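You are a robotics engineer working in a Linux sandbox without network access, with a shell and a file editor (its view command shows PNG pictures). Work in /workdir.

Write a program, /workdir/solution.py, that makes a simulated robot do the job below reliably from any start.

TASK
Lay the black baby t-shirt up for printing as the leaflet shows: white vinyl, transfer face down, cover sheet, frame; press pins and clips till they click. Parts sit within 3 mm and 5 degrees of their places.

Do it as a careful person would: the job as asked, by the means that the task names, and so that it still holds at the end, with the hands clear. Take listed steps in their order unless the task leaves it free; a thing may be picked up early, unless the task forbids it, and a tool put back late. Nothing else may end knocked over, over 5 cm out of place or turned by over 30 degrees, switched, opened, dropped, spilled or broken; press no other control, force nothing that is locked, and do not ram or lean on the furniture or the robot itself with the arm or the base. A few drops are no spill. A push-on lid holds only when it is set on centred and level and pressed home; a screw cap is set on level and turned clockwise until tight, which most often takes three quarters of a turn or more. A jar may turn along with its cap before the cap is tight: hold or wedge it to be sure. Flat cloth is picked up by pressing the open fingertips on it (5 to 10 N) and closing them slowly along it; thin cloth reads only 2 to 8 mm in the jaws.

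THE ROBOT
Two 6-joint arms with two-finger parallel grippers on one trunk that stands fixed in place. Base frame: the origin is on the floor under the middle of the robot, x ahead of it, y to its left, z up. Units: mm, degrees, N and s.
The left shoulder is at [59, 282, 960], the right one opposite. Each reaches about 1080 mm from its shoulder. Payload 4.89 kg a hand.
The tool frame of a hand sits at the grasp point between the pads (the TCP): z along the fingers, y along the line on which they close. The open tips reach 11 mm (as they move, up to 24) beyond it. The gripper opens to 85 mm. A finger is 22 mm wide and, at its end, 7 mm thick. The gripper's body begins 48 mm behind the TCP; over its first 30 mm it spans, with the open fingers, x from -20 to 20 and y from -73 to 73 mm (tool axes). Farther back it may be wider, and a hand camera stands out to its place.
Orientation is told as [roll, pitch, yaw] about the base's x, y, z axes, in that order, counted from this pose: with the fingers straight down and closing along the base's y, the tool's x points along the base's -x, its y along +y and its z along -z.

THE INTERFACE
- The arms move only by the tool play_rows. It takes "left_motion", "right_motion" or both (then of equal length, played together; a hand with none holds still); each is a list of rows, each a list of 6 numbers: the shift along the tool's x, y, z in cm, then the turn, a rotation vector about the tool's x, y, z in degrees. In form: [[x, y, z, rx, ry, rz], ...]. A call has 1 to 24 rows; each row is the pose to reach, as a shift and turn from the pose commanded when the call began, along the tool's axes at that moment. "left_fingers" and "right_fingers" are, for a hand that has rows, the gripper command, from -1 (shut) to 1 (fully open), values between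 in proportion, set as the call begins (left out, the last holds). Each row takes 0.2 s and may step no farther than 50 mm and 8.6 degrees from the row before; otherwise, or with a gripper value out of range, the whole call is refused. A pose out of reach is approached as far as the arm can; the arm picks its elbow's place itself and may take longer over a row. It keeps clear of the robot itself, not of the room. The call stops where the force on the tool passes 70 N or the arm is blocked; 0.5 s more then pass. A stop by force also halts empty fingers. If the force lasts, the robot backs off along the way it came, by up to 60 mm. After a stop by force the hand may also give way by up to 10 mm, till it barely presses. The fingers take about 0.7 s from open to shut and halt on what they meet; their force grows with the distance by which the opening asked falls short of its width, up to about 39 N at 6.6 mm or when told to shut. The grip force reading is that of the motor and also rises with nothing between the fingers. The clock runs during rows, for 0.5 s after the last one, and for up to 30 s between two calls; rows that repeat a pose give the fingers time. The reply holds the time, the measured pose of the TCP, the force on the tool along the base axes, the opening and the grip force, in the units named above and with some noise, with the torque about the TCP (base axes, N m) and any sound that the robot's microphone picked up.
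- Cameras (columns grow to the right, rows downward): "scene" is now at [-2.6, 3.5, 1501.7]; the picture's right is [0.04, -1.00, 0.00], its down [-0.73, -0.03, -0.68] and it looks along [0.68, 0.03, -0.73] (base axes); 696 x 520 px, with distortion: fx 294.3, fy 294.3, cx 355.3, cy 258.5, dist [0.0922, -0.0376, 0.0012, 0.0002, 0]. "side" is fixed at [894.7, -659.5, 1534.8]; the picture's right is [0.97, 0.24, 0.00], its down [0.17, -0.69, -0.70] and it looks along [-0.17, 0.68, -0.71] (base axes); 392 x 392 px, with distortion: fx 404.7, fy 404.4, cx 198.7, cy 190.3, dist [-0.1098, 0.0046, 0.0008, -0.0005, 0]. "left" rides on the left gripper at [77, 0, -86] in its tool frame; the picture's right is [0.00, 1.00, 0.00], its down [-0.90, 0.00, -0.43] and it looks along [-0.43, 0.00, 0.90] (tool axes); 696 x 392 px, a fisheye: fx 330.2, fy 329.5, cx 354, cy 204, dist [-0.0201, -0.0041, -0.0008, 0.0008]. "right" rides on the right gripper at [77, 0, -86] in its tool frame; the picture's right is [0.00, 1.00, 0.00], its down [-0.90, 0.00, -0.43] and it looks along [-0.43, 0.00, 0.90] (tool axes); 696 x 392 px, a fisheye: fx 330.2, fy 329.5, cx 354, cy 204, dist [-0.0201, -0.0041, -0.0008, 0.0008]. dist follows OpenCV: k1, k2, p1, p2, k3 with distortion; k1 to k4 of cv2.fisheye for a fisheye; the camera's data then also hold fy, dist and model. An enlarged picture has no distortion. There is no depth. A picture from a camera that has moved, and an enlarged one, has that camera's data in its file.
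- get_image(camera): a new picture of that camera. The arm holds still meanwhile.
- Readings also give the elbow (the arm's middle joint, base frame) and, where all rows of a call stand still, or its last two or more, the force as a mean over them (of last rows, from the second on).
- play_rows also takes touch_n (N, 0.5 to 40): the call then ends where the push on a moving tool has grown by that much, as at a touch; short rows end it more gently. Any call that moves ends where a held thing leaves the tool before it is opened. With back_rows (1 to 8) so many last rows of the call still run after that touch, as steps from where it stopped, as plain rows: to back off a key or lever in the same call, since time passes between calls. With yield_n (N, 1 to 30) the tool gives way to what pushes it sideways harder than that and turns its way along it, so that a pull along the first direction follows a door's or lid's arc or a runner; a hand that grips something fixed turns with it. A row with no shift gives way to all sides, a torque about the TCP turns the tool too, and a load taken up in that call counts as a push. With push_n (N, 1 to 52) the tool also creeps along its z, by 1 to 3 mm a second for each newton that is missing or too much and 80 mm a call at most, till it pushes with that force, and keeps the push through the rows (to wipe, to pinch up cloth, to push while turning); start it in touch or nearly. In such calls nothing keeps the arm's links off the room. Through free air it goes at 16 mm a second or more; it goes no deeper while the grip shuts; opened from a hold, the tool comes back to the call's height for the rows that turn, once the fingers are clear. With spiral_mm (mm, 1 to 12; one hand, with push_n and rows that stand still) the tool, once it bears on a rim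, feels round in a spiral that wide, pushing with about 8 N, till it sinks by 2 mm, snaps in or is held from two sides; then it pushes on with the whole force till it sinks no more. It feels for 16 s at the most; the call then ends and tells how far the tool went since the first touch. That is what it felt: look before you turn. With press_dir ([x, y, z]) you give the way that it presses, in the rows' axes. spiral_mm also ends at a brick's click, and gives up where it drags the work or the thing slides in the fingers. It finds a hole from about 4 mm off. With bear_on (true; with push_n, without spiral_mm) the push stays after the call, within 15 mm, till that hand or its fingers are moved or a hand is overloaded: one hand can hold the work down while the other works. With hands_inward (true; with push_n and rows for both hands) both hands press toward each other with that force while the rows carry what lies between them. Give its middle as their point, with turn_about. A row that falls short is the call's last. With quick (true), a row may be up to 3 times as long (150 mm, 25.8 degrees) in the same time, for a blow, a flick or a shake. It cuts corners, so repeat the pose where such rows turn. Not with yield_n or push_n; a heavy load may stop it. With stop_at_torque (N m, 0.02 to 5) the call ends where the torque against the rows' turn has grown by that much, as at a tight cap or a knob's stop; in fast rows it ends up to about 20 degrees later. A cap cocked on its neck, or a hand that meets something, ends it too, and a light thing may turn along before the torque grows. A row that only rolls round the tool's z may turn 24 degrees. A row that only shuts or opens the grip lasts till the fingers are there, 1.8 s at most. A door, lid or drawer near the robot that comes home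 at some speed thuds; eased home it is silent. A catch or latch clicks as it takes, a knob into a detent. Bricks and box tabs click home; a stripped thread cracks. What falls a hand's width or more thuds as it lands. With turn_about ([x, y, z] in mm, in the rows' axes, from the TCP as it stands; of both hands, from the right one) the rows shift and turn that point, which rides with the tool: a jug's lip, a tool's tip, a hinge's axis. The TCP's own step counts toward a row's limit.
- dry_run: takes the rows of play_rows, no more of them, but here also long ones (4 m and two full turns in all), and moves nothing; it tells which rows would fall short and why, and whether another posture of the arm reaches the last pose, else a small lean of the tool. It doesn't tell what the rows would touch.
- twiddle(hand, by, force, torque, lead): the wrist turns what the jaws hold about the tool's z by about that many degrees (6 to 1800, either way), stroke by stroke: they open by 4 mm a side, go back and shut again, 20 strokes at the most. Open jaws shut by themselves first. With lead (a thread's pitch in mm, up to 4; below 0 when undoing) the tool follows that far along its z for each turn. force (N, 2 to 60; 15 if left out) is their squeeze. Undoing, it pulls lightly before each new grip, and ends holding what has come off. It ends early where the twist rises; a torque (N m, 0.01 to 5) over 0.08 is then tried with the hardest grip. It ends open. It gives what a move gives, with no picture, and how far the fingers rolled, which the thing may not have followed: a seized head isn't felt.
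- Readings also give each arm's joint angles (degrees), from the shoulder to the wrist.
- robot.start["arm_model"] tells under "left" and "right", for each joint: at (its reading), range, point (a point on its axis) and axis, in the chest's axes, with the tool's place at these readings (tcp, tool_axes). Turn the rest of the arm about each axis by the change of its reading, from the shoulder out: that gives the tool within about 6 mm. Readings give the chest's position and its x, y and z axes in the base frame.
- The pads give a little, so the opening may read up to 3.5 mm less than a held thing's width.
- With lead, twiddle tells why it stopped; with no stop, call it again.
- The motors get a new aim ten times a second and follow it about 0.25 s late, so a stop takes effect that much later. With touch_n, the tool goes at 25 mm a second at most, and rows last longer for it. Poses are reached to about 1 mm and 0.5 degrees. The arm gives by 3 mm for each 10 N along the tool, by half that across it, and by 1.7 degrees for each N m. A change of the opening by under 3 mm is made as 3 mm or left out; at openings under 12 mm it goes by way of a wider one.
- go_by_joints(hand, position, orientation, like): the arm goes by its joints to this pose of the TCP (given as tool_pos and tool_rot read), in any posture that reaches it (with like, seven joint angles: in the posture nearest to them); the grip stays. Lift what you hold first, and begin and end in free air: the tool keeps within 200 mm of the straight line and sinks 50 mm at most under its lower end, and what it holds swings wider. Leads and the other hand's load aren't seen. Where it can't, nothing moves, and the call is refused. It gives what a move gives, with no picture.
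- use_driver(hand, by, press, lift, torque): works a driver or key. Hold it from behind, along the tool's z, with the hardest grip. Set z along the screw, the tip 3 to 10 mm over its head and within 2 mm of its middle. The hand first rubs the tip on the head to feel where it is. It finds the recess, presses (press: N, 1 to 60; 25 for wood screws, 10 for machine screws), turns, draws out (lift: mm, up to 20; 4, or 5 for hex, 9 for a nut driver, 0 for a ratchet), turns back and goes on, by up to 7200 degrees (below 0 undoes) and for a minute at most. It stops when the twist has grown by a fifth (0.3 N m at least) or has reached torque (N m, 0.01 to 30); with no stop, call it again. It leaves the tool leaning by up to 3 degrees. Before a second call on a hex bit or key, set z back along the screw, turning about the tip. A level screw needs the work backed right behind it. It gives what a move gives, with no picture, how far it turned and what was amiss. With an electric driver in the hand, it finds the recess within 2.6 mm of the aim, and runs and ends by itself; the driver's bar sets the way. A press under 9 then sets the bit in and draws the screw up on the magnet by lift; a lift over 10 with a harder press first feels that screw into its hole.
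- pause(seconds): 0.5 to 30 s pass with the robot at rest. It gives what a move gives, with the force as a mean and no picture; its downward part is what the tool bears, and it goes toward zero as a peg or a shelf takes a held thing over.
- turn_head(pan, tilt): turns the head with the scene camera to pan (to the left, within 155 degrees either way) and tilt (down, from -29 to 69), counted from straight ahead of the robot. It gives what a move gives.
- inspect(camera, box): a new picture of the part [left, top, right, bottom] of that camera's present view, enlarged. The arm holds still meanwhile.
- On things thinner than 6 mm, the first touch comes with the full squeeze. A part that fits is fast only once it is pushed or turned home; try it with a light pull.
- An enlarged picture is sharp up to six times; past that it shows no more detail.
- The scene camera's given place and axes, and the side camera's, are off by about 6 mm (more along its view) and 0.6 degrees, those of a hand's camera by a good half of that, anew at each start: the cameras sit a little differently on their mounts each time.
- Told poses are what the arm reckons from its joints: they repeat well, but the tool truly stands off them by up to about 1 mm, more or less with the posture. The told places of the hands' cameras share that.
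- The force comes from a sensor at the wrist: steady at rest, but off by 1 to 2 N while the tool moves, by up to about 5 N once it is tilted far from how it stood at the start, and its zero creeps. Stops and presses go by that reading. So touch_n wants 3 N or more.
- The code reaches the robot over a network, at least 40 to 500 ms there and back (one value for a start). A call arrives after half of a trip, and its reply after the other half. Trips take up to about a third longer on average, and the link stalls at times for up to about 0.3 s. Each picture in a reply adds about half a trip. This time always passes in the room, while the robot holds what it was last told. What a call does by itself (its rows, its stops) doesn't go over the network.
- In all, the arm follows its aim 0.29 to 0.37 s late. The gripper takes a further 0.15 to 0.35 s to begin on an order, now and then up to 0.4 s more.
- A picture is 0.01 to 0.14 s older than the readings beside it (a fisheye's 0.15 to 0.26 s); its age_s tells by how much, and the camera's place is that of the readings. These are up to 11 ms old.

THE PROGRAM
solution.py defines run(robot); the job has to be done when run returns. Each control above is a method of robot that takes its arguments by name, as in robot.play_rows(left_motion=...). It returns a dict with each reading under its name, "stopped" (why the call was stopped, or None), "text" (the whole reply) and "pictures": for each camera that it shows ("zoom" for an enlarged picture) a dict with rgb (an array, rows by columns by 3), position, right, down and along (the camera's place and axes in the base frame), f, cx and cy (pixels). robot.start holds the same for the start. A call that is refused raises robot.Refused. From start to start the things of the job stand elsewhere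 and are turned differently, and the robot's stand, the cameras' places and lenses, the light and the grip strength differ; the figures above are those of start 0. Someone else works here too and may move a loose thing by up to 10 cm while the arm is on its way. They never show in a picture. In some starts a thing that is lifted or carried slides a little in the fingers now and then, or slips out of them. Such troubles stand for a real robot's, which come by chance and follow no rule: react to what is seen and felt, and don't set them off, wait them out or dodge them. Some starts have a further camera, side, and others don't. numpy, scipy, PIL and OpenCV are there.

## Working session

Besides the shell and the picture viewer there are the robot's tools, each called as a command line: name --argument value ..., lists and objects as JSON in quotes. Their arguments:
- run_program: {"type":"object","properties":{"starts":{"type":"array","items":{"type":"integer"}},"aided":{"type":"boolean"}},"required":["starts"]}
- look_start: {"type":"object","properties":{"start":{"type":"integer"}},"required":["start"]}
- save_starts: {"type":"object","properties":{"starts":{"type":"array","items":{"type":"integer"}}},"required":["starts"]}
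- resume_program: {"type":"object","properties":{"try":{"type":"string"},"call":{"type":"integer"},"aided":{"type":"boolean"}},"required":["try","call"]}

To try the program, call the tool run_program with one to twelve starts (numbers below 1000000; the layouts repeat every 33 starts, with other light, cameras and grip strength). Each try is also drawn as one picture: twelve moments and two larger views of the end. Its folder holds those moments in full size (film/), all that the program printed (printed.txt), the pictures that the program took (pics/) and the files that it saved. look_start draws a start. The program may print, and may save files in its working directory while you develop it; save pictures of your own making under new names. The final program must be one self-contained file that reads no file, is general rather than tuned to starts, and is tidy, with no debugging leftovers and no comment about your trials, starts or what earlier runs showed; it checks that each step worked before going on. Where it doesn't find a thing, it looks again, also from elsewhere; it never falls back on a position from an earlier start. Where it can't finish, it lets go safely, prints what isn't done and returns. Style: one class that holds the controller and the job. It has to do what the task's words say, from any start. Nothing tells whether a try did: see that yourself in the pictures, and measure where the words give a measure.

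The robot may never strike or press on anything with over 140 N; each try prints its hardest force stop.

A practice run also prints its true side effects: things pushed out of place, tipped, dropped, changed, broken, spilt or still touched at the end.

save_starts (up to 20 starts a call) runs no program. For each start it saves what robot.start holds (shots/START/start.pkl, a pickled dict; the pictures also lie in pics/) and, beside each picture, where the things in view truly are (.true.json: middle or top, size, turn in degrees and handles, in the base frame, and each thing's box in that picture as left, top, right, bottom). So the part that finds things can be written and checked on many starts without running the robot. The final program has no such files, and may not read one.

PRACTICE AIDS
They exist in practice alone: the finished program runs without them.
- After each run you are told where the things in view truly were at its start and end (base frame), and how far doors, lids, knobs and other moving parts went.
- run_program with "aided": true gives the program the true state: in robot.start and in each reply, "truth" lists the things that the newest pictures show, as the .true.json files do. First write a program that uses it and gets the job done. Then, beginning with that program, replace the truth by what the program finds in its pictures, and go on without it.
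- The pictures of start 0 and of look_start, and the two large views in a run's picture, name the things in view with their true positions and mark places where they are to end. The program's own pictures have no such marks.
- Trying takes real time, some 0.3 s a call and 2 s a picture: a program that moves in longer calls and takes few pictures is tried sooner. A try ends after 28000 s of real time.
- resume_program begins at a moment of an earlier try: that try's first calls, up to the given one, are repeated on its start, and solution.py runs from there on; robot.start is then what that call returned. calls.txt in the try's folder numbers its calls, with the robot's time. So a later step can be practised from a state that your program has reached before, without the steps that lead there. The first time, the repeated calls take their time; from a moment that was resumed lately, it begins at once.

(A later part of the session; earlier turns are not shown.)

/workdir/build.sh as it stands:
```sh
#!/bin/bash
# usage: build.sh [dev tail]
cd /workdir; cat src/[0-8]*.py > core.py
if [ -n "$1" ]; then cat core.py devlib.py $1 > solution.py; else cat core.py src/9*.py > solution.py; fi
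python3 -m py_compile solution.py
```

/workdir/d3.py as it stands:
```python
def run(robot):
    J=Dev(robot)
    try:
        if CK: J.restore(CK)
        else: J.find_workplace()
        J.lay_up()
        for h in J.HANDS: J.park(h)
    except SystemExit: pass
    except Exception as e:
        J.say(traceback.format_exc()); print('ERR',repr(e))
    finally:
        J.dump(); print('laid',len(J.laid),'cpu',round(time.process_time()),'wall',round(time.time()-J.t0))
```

View /workdir/runs/042_start97/film.png

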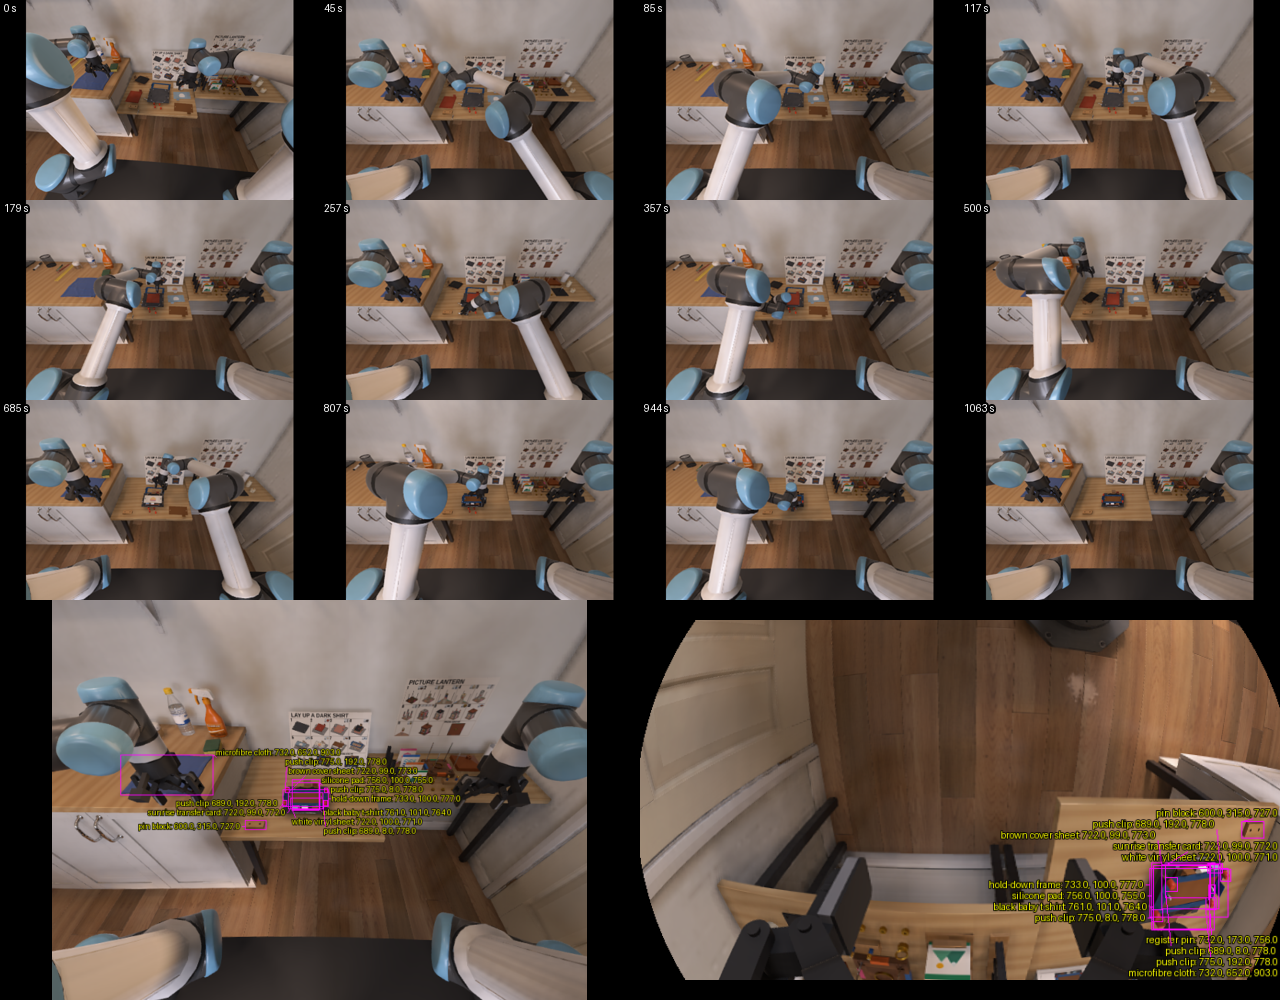

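```bash
cd /workdir && python3 -c "
import random
r=random.SystemRandom(); s=[]
while len(s)<11:
    n=r.randrange(1000,999999)
    if n%33 not in [x%33 for x in s]+[32]: s.append(n)
print(s,[x%33 for x in s])"; md5sum solution.py final_v2.py
```

```text
[177833, 407658, 705360, 323094, 168919, 167461, 86995, 322807, 106738, 992795, 529003] [29, 9, 18, 24, 25, 19, 7, 1, 16, 23, 13]
3a2fd92411ea322816e4aabb27f3912d  solution.py
3a2fd92411ea322816e4aabb27f3912d  final_v2.py
```

run_program --starts '[32,177833,407658,705360,323094,168919,167461,86995,322807,106738,992795,529003]'

```text
start 32: the program ran to its end; ended at 1255 s after 517 calls; force stops 0; side effects: none; picture: runs/043_start32/film.png
truly, at the start (base frame, mm): silicone pad middle [793.0, 110.0, 732.0], turned -79.0 degrees; black baby t-shirt middle [1033.0, 199.0, 735.0], turned -90.0 degrees; white vinyl sheet middle [839.0, -277.0, 729.0], turned -92.0 degrees; sunrise transfer card middle [980.0, -272.0, 729.0], turned -91.0 degrees; brown cover sheet middle [680.0, -249.0, 729.0], turned -75.0 degrees; hold-down frame middle [957.0, -33.0, 732.0], turned 89.0 degrees; register pin middle [749.0, 242.0, 726.0], turned 10.0 degrees; register pin middle [615.0, -90.0, 726.0], turned 56.0 degrees; push clip middle [667.0, 74.0, 729.0], turned 168.0 degrees; push clip middle [662.0, -30.0, 729.0], turned 177.0 degrees; push clip middle [610.0, 13.0, 729.0], turned 122.0 degrees; push clip middle [663.0, -127.0, 729.0], turned 175.0 degrees; microfibre cloth middle [782.0, 502.0, 903.0], its own corners [[658.0, 372.0, 903.0], [902.0, 376.0, 904.0], [900.0, 623.0, 903.0], [657.0, 619.0, 904.0]], 100% lying open; sponge middle [960.0, 390.0, 916.0]; grooved post middle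 [900.0, -482.0, 802.0], turned -90.0 degrees; pin block middle [650.0, 165.0, 727.0], turned -90.0 degrees
truly, at the end (base frame, mm): silicone pad middle [806.0, -50.0, 755.0], turned -90.0 degrees; black baby t-shirt middle [810.0, -51.0, 764.0], turned -90.0 degrees; white vinyl sheet middle [773.0, -50.0, 771.0], turned -90.0 degrees; sunrise transfer card middle [773.0, -51.0, 772.0], turned -90.0 degrees; brown cover sheet middle [772.0, -51.0, 773.0], turned -90.0 degrees; hold-down frame middle [782.0, -50.0, 777.0], turned 90.0 degrees; register pin middle [782.0, 23.0, 756.0], turned -117.0 degrees; register pin middle [782.0, -123.0, 756.0], turned -93.0 degrees; push clip middle [825.0, -142.0, 778.0], turned 75.0 degrees; push clip middle [739.0, -142.0, 778.0], turned 117.0 degrees; push clip middle [739.0, 42.0, 778.0], turned 92.0 degrees; push clip middle [825.0, 42.0, 778.0], turned 101.0 degrees; microfibre cloth middle [782.0, 502.0, 903.0], its own corners [[658.0, 372.0, 903.0], [902.0, 376.0, 904.0], [900.0, 623.0, 903.0], [657.0, 619.0, 904.0]], 100% lying open
truly, parts that move: right double base unit door turns from 0 (shut) to 108 (open) degrees: 0 at the start, 0 to 0 on the way, 0 at the end; small spray bottle trigger turns from 0 (shut) to 20 (open) degrees: -0 at the start, -0 to -0 on the way, -0 at the end
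The shirt is laid up; pins and clips have clicked home.

start 177833: the program ran to its end; ended at 960 s after 443 calls; force stops 0; side effects: none; picture: runs/043_start177833/film.png
truly, at the start (base frame, mm): silicone pad middle [852.0, 285.0, 732.0], turned 171.0 degrees; black baby t-shirt middle [1057.0, 289.0, 735.0], turned -20.0 degrees; white vinyl sheet middle [822.0, -145.0, 729.0], turned -89.0 degrees; sunrise transfer card middle [979.0, -190.0, 729.0], turned -88.0 degrees; brown cover sheet middle [677.0, -178.0, 729.0], turned -86.0 degrees; hold-down frame middle [979.0, 30.0, 732.0], turned -91.0 degrees; register pin middle [605.0, 354.0, 726.0], turned -44.0 degrees; register pin middle [684.0, 137.0, 726.0], turned -82.0 degrees; push clip middle [725.0, -60.0, 729.0], turned -26.0 degrees; push clip middle [624.0, 3.0, 729.0], turned 28.0 degrees; push clip middle [654.0, 69.0, 729.0], turned -75.0 degrees; push clip middle [673.0, 13.0, 729.0], turned 46.0 degrees; pin block middle [650.0, 265.0, 727.0], turned -90.0 degrees; microfibre cloth middle [782.0, 602.0, 903.0], its own corners [[658.0, 472.0, 903.0], [902.0, 476.0, 904.0], [900.0, 723.0, 903.0], [657.0, 719.0, 904.0]], 100% lying open; sponge middle [960.0, 490.0, 916.0]
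truly, at the end (base frame, mm): silicone pad middle [806.0, 50.0, 755.0], turned -90.0 degrees; black baby t-shirt middle [811.0, 50.0, 764.0], turned -90.0 degrees; white vinyl sheet middle [772.0, 50.0, 771.0], turned -90.0 degrees; sunrise transfer card middle [773.0, 50.0, 772.0], turned -90.0 degrees; brown cover sheet middle [772.0, 50.0, 773.0], turned -90.0 degrees; hold-down frame middle [783.0, 49.0, 777.0], turned -90.0 degrees; register pin middle [782.0, 123.0, 756.0], turned -151.0 degrees; register pin middle [782.0, -23.0, 756.0], turned -106.0 degrees; push clip middle [825.0, -42.0, 778.0], turned 4.0 degrees; push clip middle [739.0, 142.0, 778.0], turned -17.0 degrees; push clip middle [739.0, -42.0, 778.0], turned -148.0 degrees; push clip middle [825.0, 142.0, 778.0], turned -15.0 degrees; pin block middle [650.0, 265.0, 727.0], turned -90.0 degrees; microfibre cloth middle [782.0, 602.0, 903.0], its own corners [[658.0, 472.0, 903.0], [902.0, 476.0, 904.0], [900.0, 723.0, 903.0], [657.0, 719.0, 904.0]], 100% lying open
truly, parts that move: small spray bottle trigger turns from 0 (shut) to 20 (open) degrees: -0 at the start, -0 to -0 on the way, -0 at the end; right double base unit door turns from 0 (shut) to 108 (open) degrees: 0 at the start, 0 to 0 on the way, 0 at the end
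The shirt is laid up; pins and clips have clicked home.

start 407658: the program ran to its end; ended at 1380 s after 539 calls; force stops 0; side effects: none; picture: runs/043_start407658/film.png
truly, at the start (base frame, mm): silicone pad middle [777.0, 102.0, 732.0], turned 102.0 degrees; black baby t-shirt middle [1006.0, 163.0, 735.0], turned -88.0 degrees; white vinyl sheet middle [836.0, -272.0, 729.0], turned -88.0 degrees; sunrise transfer card middle [974.0, -276.0, 729.0], turned -92.0 degrees; brown cover sheet middle [690.0, -293.0, 729.0], turned -85.0 degrees; hold-down frame middle [956.0, -52.0, 732.0], turned -82.0 degrees; register pin middle [621.0, -117.0, 726.0], turned -12.0 degrees; register pin middle [667.0, -64.0, 726.0], turned -31.0 degrees; push clip middle [851.0, 215.0, 729.0], turned -130.0 degrees; push clip middle [731.0, 222.0, 729.0], turned 106.0 degrees; push clip middle [628.0, -173.0, 729.0], turned 40.0 degrees; push clip middle [634.0, 68.0, 729.0], turned -79.0 degrees; microfibre cloth middle [782.0, 502.0, 903.0], its own corners [[658.0, 372.0, 903.0], [902.0, 376.0, 904.0], [900.0, 623.0, 903.0], [657.0, 619.0, 904.0]], 100% lying open; sponge middle [960.0, 390.0, 916.0]; pin block middle [650.0, 165.0, 727.0], turned -90.0 degrees; small spray bottle middle [1100.0, 420.0, 1012.0], turned -90.0 degrees
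truly, at the end (base frame, mm): silicone pad middle [806.0, -50.0, 755.0], turned -90.0 degrees; black baby t-shirt middle [810.0, -50.0, 765.0], turned -90.0 degrees; white vinyl sheet middle [773.0, -50.0, 773.0], turned -90.0 degrees; sunrise transfer card middle [772.0, -50.0, 774.0], turned -90.0 degrees; brown cover sheet middle [772.0, -50.0, 775.0], turned -90.0 degrees; hold-down frame middle [782.0, -49.0, 778.0], turned -90.0 degrees; register pin middle [782.0, 23.0, 758.0], turned 144.0 degrees; register pin middle [782.0, -123.0, 756.0], turned -92.0 degrees; push clip middle [739.0, -142.0, 778.0], turned -147.0 degrees; push clip middle [825.0, -142.0, 778.0], turned -148.0 degrees; push clip middle [825.0, 42.0, 778.0], turned -50.0 degrees; push clip middle [739.0, 42.0, 778.0], turned -169.0 degrees; microfibre cloth middle [782.0, 502.0, 903.0], its own corners [[658.0, 372.0, 903.0], [902.0, 376.0, 904.0], [900.0, 623.0, 903.0], [657.0, 619.0, 904.0]], 100% lying open
truly, parts that move: small spray bottle trigger turns from 0 (shut) to 20 (open) degrees: -0 at the start, -0 to -0 on the way, -0 at the end; right double base unit door turns from 0 (shut) to 108 (open) degrees: 0 at the start, 0 to 0 on the way, 0 at the end
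Looking again, since the clip 1 is not where it was.
The shirt is laid up; pins and clips have clicked home.

start 705360: the program ran to its end; ended at 972 s after 455 calls; force stops 0; side effects: none; picture: runs/043_start705360/film.png
truly, at the start (base frame, mm): silicone pad middle [783.0, 159.0, 732.0], turned -90.0 degrees; black baby t-shirt middle [988.0, 144.0, 735.0], turned -92.0 degrees; white vinyl sheet middle [836.0, -322.0, 729.0], turned -88.0 degrees; sunrise transfer card middle [980.0, -322.0, 729.0], turned -91.0 degrees; brown cover sheet middle [689.0, -321.0, 729.0], turned -95.0 degrees; hold-down frame middle [959.0, -96.0, 732.0], turned -76.0 degrees; register pin middle [674.0, -10.0, 726.0], turned 69.0 degrees; register pin middle [611.0, -197.0, 726.0], turned -145.0 degrees; push clip middle [823.0, 33.0, 729.0], turned -54.0 degrees; push clip middle [626.0, -62.0, 729.0], turned -124.0 degrees; push clip middle [849.0, -212.0, 729.0], turned 63.0 degrees; push clip middle [686.0, 42.0, 729.0], turned -9.0 degrees; microfibre cloth middle [782.0, 452.0, 903.0], its own corners [[658.0, 322.0, 903.0], [902.0, 326.0, 904.0], [900.0, 573.0, 903.0], [657.0, 569.0, 904.0]], 100% lying open; pin block middle [650.0, 115.0, 727.0], turned -90.0 degrees; sponge middle [960.0, 340.0, 916.0]; grooved post middle [900.0, -532.0, 802.0], turned -90.0 degrees
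truly, at the end (base frame, mm): silicone pad middle [807.0, -99.0, 755.0], turned -90.0 degrees; black baby t-shirt middle [811.0, -101.0, 764.0], turned -90.0 degrees; white vinyl sheet middle [772.0, -100.0, 771.0], turned -90.0 degrees; sunrise transfer card middle [773.0, -100.0, 772.0], turned -90.0 degrees; brown cover sheet middle [772.0, -101.0, 773.0], turned -90.0 degrees; hold-down frame middle [782.0, -100.0, 777.0], turned -90.0 degrees; register pin middle [782.0, -173.0, 756.0], turned -92.0 degrees; register pin middle [782.0, -27.0, 756.0], turned -121.0 degrees; push clip middle [825.0, -8.0, 778.0], turned -144.0 degrees; push clip middle [739.0, -8.0, 778.0], turned 161.0 degrees; push clip middle [825.0, -192.0, 778.0], turned 122.0 degrees; push clip middle [739.0, -192.0, 778.0], turned -98.0 degrees; microfibre cloth middle [782.0, 452.0, 903.0], its own corners [[658.0, 322.0, 903.0], [902.0, 326.0, 904.0], [900.0, 573.0, 903.0], [657.0, 569.0, 904.0]], 100% lying open
The shirt is laid up; pins and clips have clicked home.

start 323094: the program ran to its end; ended at 1043 s after 495 calls; force stops 0; side effects: none; picture: runs/043_start323094/film.png
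truly, at the start (base frame, mm): silicone pad middle [748.0, 205.0, 732.0], turned -82.0 degrees; black baby t-shirt middle [960.0, 239.0, 735.0], turned -88.0 degrees; white vinyl sheet middle [786.0, -222.0, 729.0], turned -88.0 degrees; sunrise transfer card middle [928.0, -217.0, 729.0], turned -92.0 degrees; brown cover sheet middle [643.0, -209.0, 729.0], turned -93.0 degrees; hold-down frame middle [934.0, 27.0, 732.0], turned -91.0 degrees; register pin middle [797.0, 326.0, 726.0], turned -173.0 degrees; register pin middle [647.0, -61.0, 726.0], turned 68.0 degrees; push clip middle [619.0, 67.0, 729.0], turned 144.0 degrees; push clip middle [729.0, 314.0, 729.0], turned -74.0 degrees; push clip middle [772.0, -112.0, 729.0], turned -159.0 degrees; push clip middle [582.0, -21.0, 729.0], turned 6.0 degrees; pin block middle [600.0, 215.0, 727.0], turned -90.0 degrees; microfibre cloth middle [732.0, 552.0, 903.0], its own corners [[608.0, 422.0, 903.0], [852.0, 426.0, 904.0], [850.0, 673.0, 903.0], [607.0, 669.0, 904.0]], 100% lying open; sponge middle [910.0, 440.0, 916.0]
truly, at the end (base frame, mm): silicone pad middle [757.0, 1.0, 755.0], turned -90.0 degrees; black baby t-shirt middle [760.0, 1.0, 764.0], turned -90.0 degrees; white vinyl sheet middle [723.0, 1.0, 771.0], turned -90.0 degrees; sunrise transfer card middle [722.0, -1.0, 772.0], turned -90.0 degrees; brown cover sheet middle [722.0, 0.0, 773.0], turned -90.0 degrees; hold-down frame middle [732.0, 0.0, 777.0], turned -90.0 degrees; register pin middle [732.0, -73.0, 756.0], turned -119.0 degrees; register pin middle [732.0, 73.0, 756.0], turned -169.0 degrees; push clip middle [689.0, -92.0, 778.0], turned 84.0 degrees; push clip middle [775.0, 92.0, 778.0], turned 32.0 degrees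; push clip middle [775.0, -92.0, 778.0], turned -113.0 degrees; push clip middle [689.0, 92.0, 778.0], turned -38.0 degrees; microfibre cloth middle [732.0, 552.0, 903.0], its own corners [[608.0, 422.0, 903.0], [852.0, 426.0, 904.0], [850.0, 673.0, 903.0], [607.0, 669.0, 904.0]], 100% lying open; pin block middle [600.0, 215.0, 727.0], turned -90.0 degrees
truly, parts that move: small spray bottle trigger turns from 0 (shut) to 20 (open) degrees: -0 at the start, -0 to -0 on the way, -0 at the end; right double base unit door turns from 0 (shut) to 108 (open) degrees: 0 at the start, 0 to 0 on the way, 0 at the end
Looking again, since the pad is not where it was.
The shirt is laid up; pins and clips have clicked home.

start 168919: the program ran to its end; ended at 1168 s after 500 calls; force stops 0; side effects: none; picture: runs/043_start168919/film.png
truly, at the start (base frame, mm): silicone pad middle [798.0, 136.0, 732.0], turned 4.0 degrees; black baby t-shirt middle [1003.0, 182.0, 735.0], turned 154.0 degrees; white vinyl sheet middle [826.0, -279.0, 729.0], turned -97.0 degrees; sunrise transfer card middle [980.0, -272.0, 729.0], turned -91.0 degrees; brown cover sheet middle [681.0, -259.0, 729.0], turned -89.0 degrees; hold-down frame middle [950.0, -60.0, 732.0], turned -81.0 degrees; register pin middle [705.0, 25.0, 726.0], turned 151.0 degrees; register pin middle [834.0, 258.0, 726.0], turned -136.0 degrees; push clip middle [696.0, -25.0, 729.0], turned 96.0 degrees; push clip middle [702.0, 237.0, 729.0], turned -157.0 degrees; push clip middle [700.0, 117.0, 729.0], turned -28.0 degrees; push clip middle [629.0, 21.0, 729.0], turned -15.0 degrees; microfibre cloth middle [782.0, 502.0, 903.0], its own corners [[658.0, 372.0, 903.0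], [902.0, 376.0, 904.0], [900.0, 623.0, 903.0], [657.0, 619.0, 904.0]], 100% lying open; pin block middle [650.0, 165.0, 727.0], turned -90.0 degrees; sponge middle [960.0, 390.0, 916.0]
truly, at the end (base frame, mm): silicone pad middle [806.0, -50.0, 755.0], turned -90.0 degrees; black baby t-shirt middle [812.0, -51.0, 764.0], turned -90.0 degrees; white vinyl sheet middle [773.0, -50.0, 771.0], turned -90.0 degrees; sunrise transfer card middle [773.0, -50.0, 772.0], turned -90.0 degrees; brown cover sheet middle [772.0, -51.0, 773.0], turned -90.0 degrees; hold-down frame middle [783.0, -50.0, 777.0], turned -90.0 degrees; register pin middle [782.0, 23.0, 756.0], turned -146.0 degrees; register pin middle [782.0, -123.0, 756.0], turned -92.0 degrees; push clip middle [825.0, -142.0, 778.0], turned -114.0 degrees; push clip middle [825.0, 42.0, 778.0], turned 113.0 degrees; push clip middle [739.0, -142.0, 778.0], turned -74.0 degrees; push clip middle [739.0, 42.0, 778.0], turned -103.0 degrees; microfibre cloth middle [782.0, 502.0, 903.0], its own corners [[658.0, 372.0, 903.0], [902.0, 376.0, 904.0], [900.0, 623.0, 903.0], [657.0, 619.0, 904.0]], 100% lying open
truly, parts that move: small spray bottle trigger turns from 0 (shut) to 20 (open) degrees: -0 at the start, -0 to -0 on the way, -0 at the end; right double base unit door turns from 0 (shut) to 108 (open) degrees: 0 at the start, 0 to 0 on the way, 0 at the end
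Looking again, since the clip 3 is not where it was.
The shirt is laid up; pins and clips have clicked home.

start 167461: the program ran to its end; ended at 1023 s after 448 calls; force stops 0; side effects: none; picture: runs/043_start167461/film.png
truly, at the start (base frame, mm): silicone pad middle [732.0, 251.0, 732.0], turned -87.0 degrees; black baby t-shirt middle [933.0, 213.0, 735.0], turned -88.0 degrees; white vinyl sheet middle [793.0, -243.0, 729.0], turned -90.0 degrees; sunrise transfer card middle [930.0, -222.0, 729.0], turned -91.0 degrees; brown cover sheet middle [646.0, -207.0, 729.0], turned -93.0 degrees; hold-down frame middle [935.0, -21.0, 732.0], turned -90.0 degrees; register pin middle [705.0, 144.0, 726.0], turned -90.0 degrees; register pin middle [651.0, 126.0, 726.0], turned -2.0 degrees; push clip middle [638.0, -66.0, 729.0], turned -61.0 degrees; push clip middle [589.0, 95.0, 729.0], turned 129.0 degrees; push clip middle [594.0, 303.0, 729.0], turned -13.0 degrees; push clip middle [632.0, 27.0, 729.0], turned -117.0 degrees; pin block middle [600.0, 215.0, 727.0], turned -90.0 degrees; grooved post middle [850.0, -432.0, 802.0], turned -90.0 degrees; grooved post middle [912.0, -432.0, 802.0], turned -90.0 degrees; microfibre cloth middle [732.0, 552.0, 903.0], its own corners [[608.0, 422.0, 903.0], [852.0, 426.0, 904.0], [850.0, 673.0, 903.0], [607.0, 669.0, 904.0]], 100% lying open
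truly, at the end (base frame, mm): silicone pad middle [757.0, 1.0, 755.0], turned -90.0 degrees; black baby t-shirt middle [761.0, -1.0, 764.0], turned -90.0 degrees; white vinyl sheet middle [722.0, -1.0, 771.0], turned -90.0 degrees; sunrise transfer card middle [723.0, -1.0, 772.0], turned -90.0 degrees; brown cover sheet middle [722.0, 0.0, 773.0], turned -90.0 degrees; hold-down frame middle [732.0, -1.0, 777.0], turned -90.0 degrees; register pin middle [732.0, -73.0, 756.0], turned -60.0 degrees; register pin middle [732.0, 73.0, 756.0], turned -105.0 degrees; push clip middle [775.0, 92.0, 778.0], turned -135.0 degrees; push clip middle [689.0, 92.0, 778.0], turned 40.0 degrees; push clip middle [775.0, -92.0, 778.0], turned 80.0 degrees; push clip middle [689.0, -92.0, 778.0], turned 170.0 degrees; microfibre cloth middle [732.0, 552.0, 903.0], its own corners [[608.0, 422.0, 903.0], [852.0, 426.0, 904.0], [850.0, 673.0, 903.0], [607.0, 669.0, 904.0]], 100% lying open; pin block middle [600.0, 215.0, 727.0], turned -90.0 degrees
truly, parts that move: right double base unit door turns from 0 (shut) to 108 (open) degrees: 0 at the start, 0 to 0 on the way, 0 at the end
The shirt is laid up; pins and clips have clicked home.

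start 86995: the program ran to its end; ended at 1166 s after 514 calls; force stops 0; side effects: none; picture: runs/043_start86995/film.png
truly, at the start (base frame, mm): silicone pad middle [784.0, 153.0, 732.0], turned -90.0 degrees; black baby t-shirt middle [1015.0, 206.0, 735.0], turned -43.0 degrees; white vinyl sheet middle [836.0, -289.0, 729.0], turned -87.0 degrees; sunrise transfer card middle [980.0, -272.0, 729.0], turned -91.0 degrees; brown cover sheet middle [693.0, -270.0, 729.0], turned -91.0 degrees; hold-down frame middle [957.0, -65.0, 732.0], turned 85.0 degrees; register pin middle [686.0, 28.0, 726.0], turned -43.0 degrees; register pin middle [629.0, -58.0, 726.0], turned -159.0 degrees; push clip middle [808.0, 255.0, 729.0], turned -62.0 degrees; push clip middle [654.0, 246.0, 729.0], turned 83.0 degrees; push clip middle [687.0, -22.0, 729.0], turned 63.0 degrees; push clip middle [600.0, -216.0, 729.0], turned 44.0 degrees; microfibre cloth middle [782.0, 502.0, 903.0], its own corners [[658.0, 372.0, 903.0], [902.0, 376.0, 904.0], [900.0, 623.0, 903.0], [657.0, 619.0, 904.0]], 100% lying open; pin block middle [650.0, 165.0, 727.0], turned -90.0 degrees; sponge middle [960.0, 390.0, 916.0]; grooved post middle [900.0, -482.0, 802.0], turned -90.0 degrees
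truly, at the end (base frame, mm): silicone pad middle [807.0, -50.0, 755.0], turned -90.0 degrees; black baby t-shirt middle [811.0, -51.0, 764.0], turned -91.0 degrees; white vinyl sheet middle [773.0, -50.0, 771.0], turned -90.0 degrees; sunrise transfer card middle [772.0, -50.0, 772.0], turned -90.0 degrees; brown cover sheet middle [772.0, -50.0, 773.0], turned -90.0 degrees; hold-down frame middle [782.0, -50.0, 777.0], turned 90.0 degrees; register pin middle [782.0, 23.0, 756.0], turned -139.0 degrees; register pin middle [782.0, -123.0, 756.0], turned -89.0 degrees; push clip middle [825.0, -142.0, 778.0], turned 178.0 degrees; push clip middle [739.0, -142.0, 778.0], turned 53.0 degrees; push clip middle [825.0, 42.0, 778.0], turned 3.0 degrees; push clip middle [739.0, 42.0, 778.0], turned -46.0 degrees; microfibre cloth middle [782.0, 502.0, 903.0], its own corners [[658.0, 372.0, 903.0], [902.0, 376.0, 904.0], [900.0, 623.0, 903.0], [657.0, 619.0, 904.0]], 100% lying open
truly, parts that move: right double base unit door turns from 0 (shut) to 108 (open) degrees: 0 at the start, 0 to 0 on the way, 0 at the end
Looking again, since the shirt is not where it was.
The shirt is laid up; pins and clips have clicked home.

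start 322807: the program ran to its end; ended at 1169 s after 527 calls; force stops 0; side effects: none; picture: runs/043_start322807/film.png
truly, at the start (base frame, mm): silicone pad middle [731.0, 148.0, 732.0], turned -92.0 degrees; black baby t-shirt middle [1024.0, 151.0, 735.0], turned -39.0 degrees; white vinyl sheet middle [788.0, -326.0, 729.0], turned -92.0 degrees; sunrise transfer card middle [930.0, -322.0, 729.0], turned -91.0 degrees; brown cover sheet middle [649.0, -321.0, 729.0], turned -89.0 degrees; hold-down frame middle [912.0, -111.0, 732.0], turned -77.0 degrees; register pin middle [857.0, 72.0, 726.0], turned 148.0 degrees; register pin middle [650.0, -60.0, 726.0], turned -107.0 degrees; push clip middle [588.0, -12.0, 729.0], turned 118.0 degrees; push clip middle [602.0, -171.0, 729.0], turned -173.0 degrees; push clip middle [591.0, 215.0, 729.0], turned -112.0 degrees; push clip middle [559.0, -330.0, 729.0], turned 169.0 degrees; pin block middle [600.0, 115.0, 727.0], turned -90.0 degrees; grooved post middle [850.0, -532.0, 802.0], turned -90.0 degrees; microfibre cloth middle [732.0, 452.0, 903.0], its own corners [[608.0, 322.0, 903.0], [852.0, 326.0, 904.0], [850.0, 573.0, 903.0], [607.0, 569.0, 904.0]], 100% lying open; grooved post middle [912.0, -532.0, 802.0], turned -90.0 degrees
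truly, at the end (base frame, mm): silicone pad middle [757.0, -99.0, 755.0], turned -90.0 degrees; black baby t-shirt middle [761.0, -100.0, 764.0], turned -91.0 degrees; white vinyl sheet middle [723.0, -100.0, 771.0], turned -90.0 degrees; sunrise transfer card middle [723.0, -100.0, 772.0], turned -90.0 degrees; brown cover sheet middle [722.0, -100.0, 773.0], turned -90.0 degrees; hold-down frame middle [732.0, -99.0, 777.0], turned 90.0 degrees; register pin middle [732.0, -173.0, 756.0], turned -90.0 degrees; register pin middle [732.0, -27.0, 756.0], turned 72.0 degrees; push clip middle [689.0, -192.0, 778.0], turned 28.0 degrees; push clip middle [775.0, -8.0, 778.0], turned 98.0 degrees; push clip middle [775.0, -192.0, 778.0], turned -52.0 degrees; push clip middle [689.0, -8.0, 778.0], turned 80.0 degrees; microfibre cloth middle [732.0, 452.0, 903.0], its own corners [[608.0, 322.0, 903.0], [852.0, 326.0, 904.0], [850.0, 573.0, 903.0], [607.0, 569.0, 904.0]], 100% lying open
truly, parts that move: right double base unit door turns from 0 (shut) to 108 (open) degrees: 0 at the start, 0 to 0 on the way, 0 at the end
The shirt is laid up; pins and clips have clicked home.

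start 106738: the program ran to its end; ended at 1097 s after 465 calls; force stops 0; side effects: none; picture: runs/043_start106738/film.png
truly, at the start (base frame, mm): silicone pad middle [800.0, 164.0, 732.0], turned -89.0 degrees; black baby t-shirt middle [989.0, 160.0, 735.0], turned 90.0 degrees; white vinyl sheet middle [840.0, -281.0, 729.0], turned -86.0 degrees; sunrise transfer card middle [980.0, -272.0, 729.0], turned -91.0 degrees; brown cover sheet middle [687.0, -266.0, 729.0], turned -83.0 degrees; hold-down frame middle [962.0, -56.0, 732.0], turned -78.0 degrees; register pin middle [681.0, 30.0, 726.0], turned 39.0 degrees; register pin middle [684.0, 280.0, 726.0], turned -69.0 degrees; push clip middle [811.0, 261.0, 729.0], turned 59.0 degrees; push clip middle [655.0, 97.0, 729.0], turned 67.0 degrees; push clip middle [696.0, -66.0, 729.0], turned -101.0 degrees; push clip middle [623.0, -82.0, 729.0], turned 143.0 degrees; microfibre cloth middle [782.0, 502.0, 903.0], its own corners [[658.0, 372.0, 903.0], [902.0, 376.0, 904.0], [900.0, 623.0, 903.0], [657.0, 619.0, 904.0]], 100% lying open; sponge middle [960.0, 390.0, 916.0]; pin block middle [650.0, 165.0, 727.0], turned -90.0 degrees; grooved post middle [900.0, -482.0, 802.0], turned -90.0 degrees
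truly, at the end (base frame, mm): silicone pad middle [807.0, -49.0, 755.0], turned -90.0 degrees; black baby t-shirt middle [811.0, -51.0, 764.0], turned -90.0 degrees; white vinyl sheet middle [773.0, -51.0, 771.0], turned -90.0 degrees; sunrise transfer card middle [773.0, -51.0, 772.0], turned -90.0 degrees; brown cover sheet middle [772.0, -50.0, 773.0], turned -90.0 degrees; hold-down frame middle [783.0, -50.0, 777.0], turned -90.0 degrees; register pin middle [783.0, 23.0, 756.0], turned -118.0 degrees; register pin middle [782.0, -123.0, 756.0], turned -91.0 degrees; push clip middle [739.0, -142.0, 778.0], turned -15.0 degrees; push clip middle [825.0, 42.0, 778.0], turned -23.0 degrees; push clip middle [825.0, -142.0, 778.0], turned 48.0 degrees; push clip middle [739.0, 42.0, 778.0], turned 113.0 degrees; microfibre cloth middle [782.0, 502.0, 903.0], its own corners [[658.0, 372.0, 903.0], [902.0, 376.0, 904.0], [900.0, 623.0, 903.0], [657.0, 619.0, 904.0]], 100% lying open
truly, parts that move: right double base unit door turns from 0 (shut) to 108 (open) degrees: 0 at the start, 0 to 0 on the way, 0 at the end
The shirt is laid up; pins and clips have clicked home.

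start 992795: the program ran to its end; ended at 937 s after 483 calls; force stops 0; side effects: none; picture: runs/043_start992795/film.png
truly, at the start (base frame, mm): silicone pad middle [791.0, 340.0, 732.0], turned 91.0 degrees; black baby t-shirt middle [1011.0, 321.0, 735.0], turned 174.0 degrees; white vinyl sheet middle [827.0, -85.0, 729.0], turned -92.0 degrees; sunrise transfer card middle [968.0, -139.0, 729.0], turned -94.0 degrees; brown cover sheet middle [671.0, -98.0, 729.0], turned 81.0 degrees; hold-down frame middle [967.0, 99.0, 732.0], turned -87.0 degrees; register pin middle [657.0, 400.0, 726.0], turned -128.0 degrees; register pin middle [701.0, 33.0, 726.0], turned 68.0 degrees; push clip middle [652.0, 115.0, 729.0], turned 32.0 degrees; push clip middle [887.0, 249.0, 729.0], turned -59.0 degrees; push clip middle [634.0, 183.0, 729.0], turned -27.0 degrees; push clip middle [704.0, 203.0, 729.0], turned -74.0 degrees; pin block middle [650.0, 315.0, 727.0], turned -90.0 degrees; microfibre cloth middle [782.0, 652.0, 903.0], its own corners [[658.0, 522.0, 903.0], [902.0, 526.0, 904.0], [900.0, 773.0, 903.0], [657.0, 769.0, 904.0]], 100% lying open; sponge middle [960.0, 540.0, 916.0]; grooved post middle [900.0, -332.0, 802.0], turned -90.0 degrees
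truly, at the end (base frame, mm): silicone pad middle [807.0, 99.0, 755.0], turned -90.0 degrees; black baby t-shirt middle [810.0, 100.0, 764.0], turned -90.0 degrees; white vinyl sheet middle [773.0, 99.0, 771.0], turned -90.0 degrees; sunrise transfer card middle [773.0, 99.0, 772.0], turned -90.0 degrees; brown cover sheet middle [773.0, 99.0, 773.0], turned -90.0 degrees; hold-down frame middle [781.0, 100.0, 777.0], turned -90.0 degrees; register pin middle [782.0, 27.0, 756.0], turned -92.0 degrees; register pin middle [782.0, 173.0, 756.0], turned -131.0 degrees; push clip middle [739.0, 8.0, 778.0], turned -13.0 degrees; push clip middle [825.0, 192.0, 778.0], turned -149.0 degrees; push clip middle [739.0, 192.0, 778.0], turned -43.0 degrees; push clip middle [825.0, 8.0, 778.0], turned -161.0 degrees; pin block middle [650.0, 315.0, 727.0], turned -90.0 degrees
truly, parts that move: small spray bottle trigger turns from 0 (shut) to 20 (open) degrees: -0 at the start, -0 to -0 on the way, -0 at the end; right double base unit door turns from 0 (shut) to 108 (open) degrees: 0 at the start, 0 to 0 on the way, 0 at the end
Looking again, since the vinyl is not where it was.
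The shirt is laid up; pins and clips have clicked home.

start 529003: the program ran to its end; ended at 1086 s after 485 calls; force stops 0; side effects: none; picture: runs/043_start529003/film.png
truly, at the start (base frame, mm): silicone pad middle [791.0, 224.0, 732.0], turned -10.0 degrees; black baby t-shirt middle [985.0, 206.0, 735.0], turned -90.0 degrees; white vinyl sheet middle [838.0, -229.0, 729.0], turned -86.0 degrees; sunrise transfer card middle [980.0, -222.0, 729.0], turned -91.0 degrees; brown cover sheet middle [694.0, -230.0, 729.0], turned -92.0 degrees; hold-down frame middle [945.0, -4.0, 732.0], turned -78.0 degrees; register pin middle [669.0, 303.0, 726.0], turned 69.0 degrees; register pin middle [666.0, 108.0, 726.0], turned 158.0 degrees; push clip middle [609.0, 104.0, 729.0], turned -106.0 degrees; push clip middle [603.0, -210.0, 729.0], turned 10.0 degrees; push clip middle [704.0, -7.0, 729.0], turned -86.0 degrees; push clip middle [623.0, -92.0, 729.0], turned 29.0 degrees; microfibre cloth middle [782.0, 552.0, 903.0], its own corners [[658.0, 422.0, 903.0], [902.0, 426.0, 904.0], [900.0, 673.0, 903.0], [657.0, 669.0, 904.0]], 100% lying open; sponge middle [960.0, 440.0, 916.0]; pin block middle [650.0, 215.0, 727.0], turned -90.0 degrees; small spray bottle middle [1100.0, 470.0, 1012.0], turned -90.0 degrees
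truly, at the end (base frame, mm): silicone pad middle [806.0, 0.0, 755.0], turned -90.0 degrees; black baby t-shirt middle [811.0, 1.0, 764.0], turned -90.0 degrees; white vinyl sheet middle [772.0, 0.0, 771.0], turned -90.0 degrees; sunrise transfer card middle [772.0, 0.0, 772.0], turned -90.0 degrees; brown cover sheet middle [772.0, 0.0, 773.0], turned -90.0 degrees; hold-down frame middle [781.0, 1.0, 777.0], turned -90.0 degrees; register pin middle [782.0, 73.0, 756.0], turned -139.0 degrees; register pin middle [782.0, -73.0, 756.0], turned -93.0 degrees; push clip middle [739.0, -92.0, 778.0], turned -135.0 degrees; push clip middle [739.0, 92.0, 778.0], turned -50.0 degrees; push clip middle [825.0, -92.0, 778.0], turned 49.0 degrees; push clip middle [825.0, 92.0, 778.0], turned -61.0 degrees; microfibre cloth middle [782.0, 552.0, 903.0], its own corners [[658.0, 422.0, 903.0], [902.0, 426.0, 904.0], [900.0, 673.0, 903.0], [657.0, 669.0, 904.0]], 100% lying open; pin block middle [650.0, 215.0, 727.0], turned -90.0 degrees
truly, parts that move: right double base unit door turns from 0 (shut) to 108 (open) degrees: 0 at the start, 0 to 0 on the way, 0 at the end
The shirt is laid up; pins and clips have clicked home.
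```

```bash
cd /workdir && md5sum solution.py final_v2.py && ls runs/043_start407658 && cat ok.py | head -50; head -c 1500 runs/043_start407658/calls.txt; grep -c "" runs/043_start407658/calls.txt; grep -n -i -E "heard|snap|click" runs/043_start407658/*.txt | head -30
```

```text
3a2fd92411ea322816e4aabb27f3912d  solution.py
3a2fd92411ea322816e4aabb27f3912d  final_v2.py
calls.txt
film
film.png
pics
printed.txt
solution.py
# summary of the last truth that the dev log holds
import sys,glob,pickle,numpy as np
for r in sorted(glob.glob(f'runs/{sys.argv[1]}_*')):
    L=pickle.load(open(r+'/log.pkl','rb')); print(r,len(L['laid']),len(L['views']))
1 1.6 s play_rows
2 3.4 s play_rows
3 7.6 s play_rows
4 11.3 s play_rows
5 12.8 s turn_head
6 13.2 s inspect
7 18.3 s play_rows
8 22.4 s play_rows
9 22.9 s inspect
10 26.9 s play_rows
11 27.4 s inspect
12 30.2 s play_rows
13 30.6 s inspect
14 35.3 s play_rows
15 35.7 s inspect
16 39.7 s play_rows
17 43.5 s play_rows
18 43.9 s inspect
19 48.4 s play_rows
20 48.8 s inspect
21 52.4 s play_rows
22 52.8 s inspect
23 57.6 s play_rows
24 61.6 s play_rows
25 65.4 s play_rows
26 69.2 s play_rows
27 69.8 s inspect
28 73.4 s play_rows
29 73.8 s inspect
30 77.9 s play_rows
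31 78.4 s inspect
32 83.4 s play_rows
33 83.8 s inspect
34 88.5 s play_rows
35 88.9 s inspect
36 92.1 s play_rows
37 92.5 s inspect
38 96.2 s play_rows
39 96.6 s inspect
40 101.7 s play_rows
41 102.2 s inspect
42 106.0 s play_rows
43 106.4 s inspect
44 110.9 s play_rows
45 111.3 s inspect
46 115.8 s play_rows
47 120.0 s play_rows
48 124.3 s play_rows
49 128.7 s play_rows
50 129.2 s inspect
51 133.2 s play_rows
52 133.7 s inspect
53 137.4 s play_rows
54 137.9 s inspect
55 156.2 s play_rows
56 160.2 s play_rows
57 164.1 s play_rows
58 164.5 s inspect
59 173.6 s play_rows
60 174.0 s inspect
61 176.5 s play_rows
62 178.2 s play_rows
63 180.0 s play_rows
64 185.0 s play_rows
65 186.9 s play_rows
66 188.9 s play_rows
67 191.8 s play_rows
68 193.9 s play_rows
69 196.3 s play_rows
70 196.8 s inspect
71 199.4 s play_rows
72 199.8 s inspect
73 202.6 s play_rows
74 207.5 s play_rows
75 209.2 s play_rows
76 211.6 s play_rows
77 21539
runs/043_start407658/printed.txt:2:The shirt is laid up; pins and clips have clicked home.
```

View /workdir/runs/043_start407658/film.png

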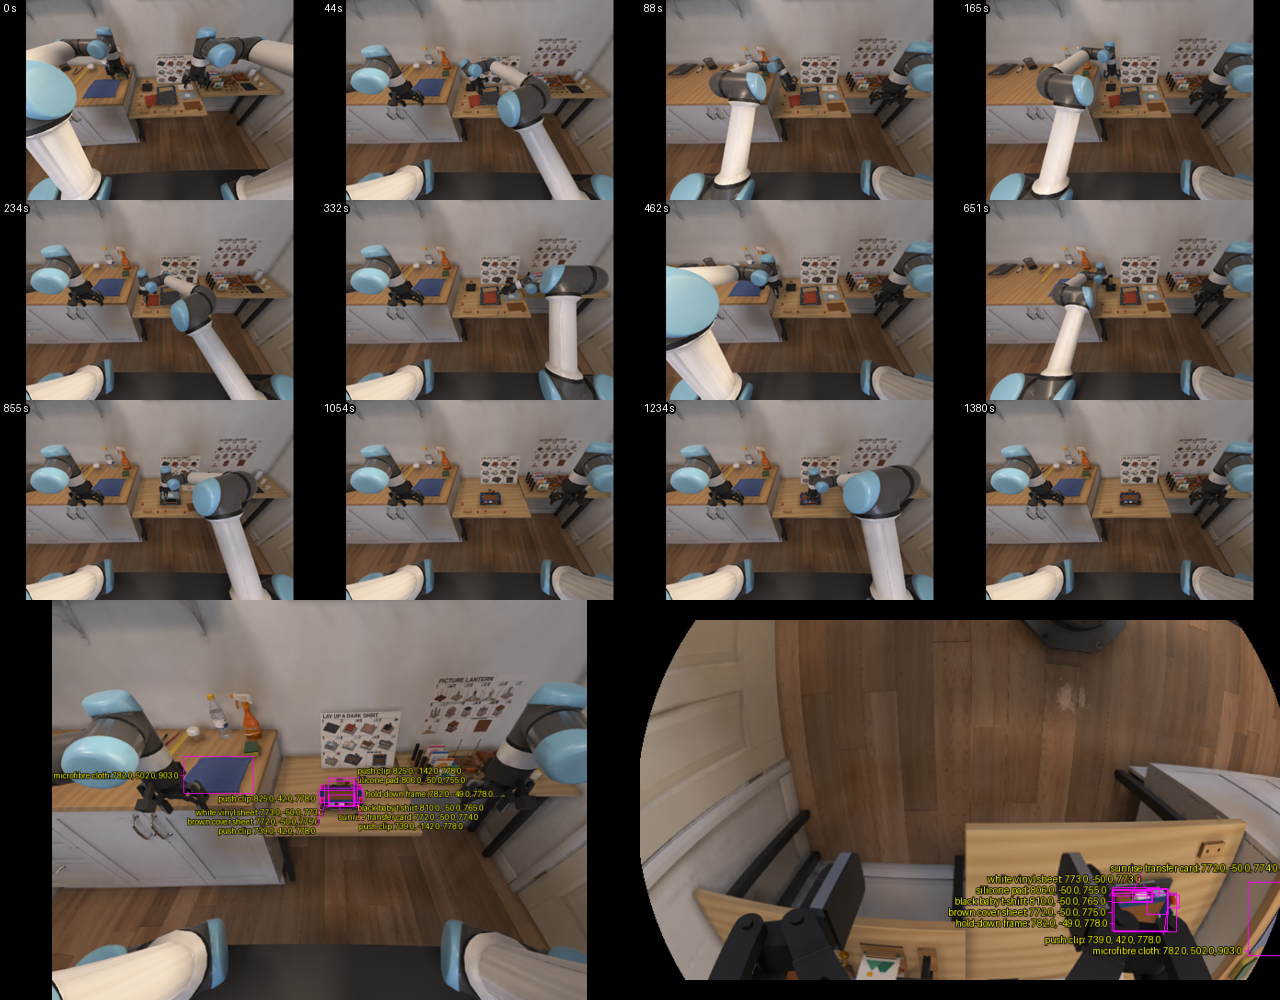

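```bash
cd /workdir && grep -E "MOVE pin|push |pushed|on top|heard" runs/042_start138/log.txt | head -30; echo; grep -E "MOVE pin|push |pushed|on top|heard" runs/042_start141/log.txt | head -30; ./build.sh d3.py; echo 'STOP=lambda J: "shirt" in J.laid' >> solution.py
```

```text
[94 t=229] MOVE pin 1 shift right lean -0.0 w 8.0 out [0. 0. 0.] from [716.  25. 729. -21.  95.] goal [760.  63. 729. 150.  95.]
[109 t=268] MOVE pin 1 lay right lean 45.0 w 8.0 out [0. 0. 0.] from [761.  63. 729. 150.  95.] goal [ 732. -174.  732.   90.    0.]
[132 t=314]    >> heard: snap 85.1 7.9
[132 t=314]    push 0@8.2 3@8.1 7@7.9 8@6.4 12@5.7 14@5.0 18@4.2 15@1.2
[132 t=314] pushed True [ 0.11 -0.87  1.46  0.   -0.8   0.24] 7.9
[140 t=326] MOVE pin 2 shift right lean 0.0 w 47.0 out [-4.  0.  0.] from [657. -84. 729.  98.  95.] goal [735.  63. 729. 150.  95.]
[158 t=366] MOVE pin 2 lay right lean -40.0 w 8.0 out [0. 0. 0.] from [611. -88. 729.  63.  95.] goal [732. -28. 732.  90.   0.]
[193 t=428]    push 0@10.1 6@10.0 7@9.5 9@9.0 9@6.9 13@6.7 16@6.4 19@5.6 23@5.1 25@4.1 25@2.2 25@0.2 26@-1.4 30@-1.9 35@-2.0 38@-2.1 42@-2.2 46@-2.5 50@-3.2 55@-3.3
[193 t=428] pushed False [ 0.79 -1.24 -2.47 -0.37 -2.21  0.7 ] 7.9
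[211 t=466]    >> heard: snap 0.0 19.6
[211 t=466]    push 1@1.7 4@1.7 7@1.6 11@1.5 14@1.5 18@0.8
[211 t=466] on top True 17.7 0.8127416600436845
[399 t=875]    >> heard: snap 16.0 85.1
[399 t=875]    push 2@1.2 5@1.1 9@1.0 13@1.0 16@0.1
[399 t=875] pushed True [-0.54  0.09  0.1   0.12 -0.26 -0.21] 16.0
[428 t=940]    >> heard: snap 16.0 85.1
[428 t=940]    push 1@1.3 4@1.3 8@1.2 11@1.2 14@1.1 17@0.3
[428 t=940] pushed True [-0.16 -0.03  0.3   0.21 -0.06 -0.21] 16.0
[462 t=1012]    >> heard: snap 15.7 85.1
[462 t=1012]    push 1@1.3 4@1.3 7@1.2 11@1.2 15@1.2 18@1.1 22@1.1 25@1.0 28@0.9 28@-1.0
[462 t=1012] pushed True [-0.59 -0.36 -0.96  0.6  -0.09  0.37] 15.7
[493 t=1073]    >> heard: snap 84.8 15.7
[493 t=1073]    push -0@1.8 3@1.7 8@1.6 12@1.5 15@0.4
[493 t=1073] pushed True [-0.61 -0.2   0.38  0.   -0.   -0.26] 15.7

[86 t=198] MOVE pin 1 lay right lean -35.0 w 8.0 out [0. 0. 0.] from [646. -53. 729. -31.  95.] goal [ 783. -123.  732.   90.    0.]
[103 t=249] MOVE pin 1 shift left lean -0.0 w 13.0 out [0. 0. 0.] from [617. -84. 729. -53.  95.] goal [641. -47. 729.  90.  95.]
[120 t=312] MOVE pin 1 lay right lean 45.0 w 8.0 out [0. 0. 0.] from [646. -47. 729.  94.  95.] goal [ 783. -123.  732.   90.    0.]
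[146 t=366]    >> heard: snap 85.1 8.0
[146 t=366]    push 1@9.2 5@9.2 7@8.5 8@6.6 11@6.3 13@5.8 16@5.1 19@4.6 15@0.3
[146 t=366] pushed True [ 0.15 -0.36  0.68 -0.11 -0.9   0.2 ] 8.0
[153 t=376] MOVE pin 2 shift left lean -0.0 w 13.0 out [0. 0. 0.] from [ 596. -138.  729.    3.   95.] goal [ 641. -122.  729.   90.   95.]
[168 t=415] MOVE pin 2 lay right lean -35.0 w 8.0 out [0. 0. 0.] from [ 638. -106.  729.  -93.   95.] goal [783.  23. 732. 105.   0.]
[183 t=451] MOVE pin 2 lay left lean 45.0 w 8.0 out [0. 0. 0.] from [ 681. -107.  729. -126.   95.] goal [783.  23. 732.  30.   0.]
[213 t=515]    >> heard: snap 8.0 85.1
[213 t=515]    push 1@9.7 5@9.6 6@9.4 9@8.4 9@6.8 13@6.5 14@6.1 17@5.6 20@5.1 22@4.8 24@3.4 25@1.9 25@-0.4 20@-5.9
[213 t=515] pushed True [ 0.09 -0.65 -5.52 -0.39 -1.1   0.38] 8.0
[472 t=1056]    >> heard: snap 15.6 85.1
[472 t=1056]    push 0@7.5 0@5.6 0@3.4 0@1.2 4@1.1 7@1.1 10@1.1 14@1.0 18@1.0 22@0.9 26@0.9 28@-0.4
[472 t=1056] pushed True [ 0.04 -0.43 -0.4  -0.19  0.12  0.26] 15.6
[505 t=1114]    >> heard: snap 15.6 85.1
[505 t=1114]    push 1@1.3 4@1.2 8@1.1 11@1.1 15@1.0 19@1.0 21@0.1
[505 t=1114] pushed True [ 0.   -0.14  0.09 -0.13  0.06  0.16] 15.6
[537 t=1178]    >> heard: snap 85.1 16.0
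[537 t=1178]    push 1@1.3 4@1.3 9@1.2 13@1.1 17@1.1 20@0.1
[537 t=1178] pushed True [ 0.04 -0.35  0.09 -0.1   0.1   0.07] 16.0
[572 t=1257]    >> heard: snap 85.1 15.6
[572 t=1257]    push 1@1.4 5@1.4 8@1.2 12@1.2 15@1.1 19@1.0 22@0.1
[572 t=1257] pushed True [-0.13 -0.47  0.06 -0.15  0.13  0.07] 15.6
```

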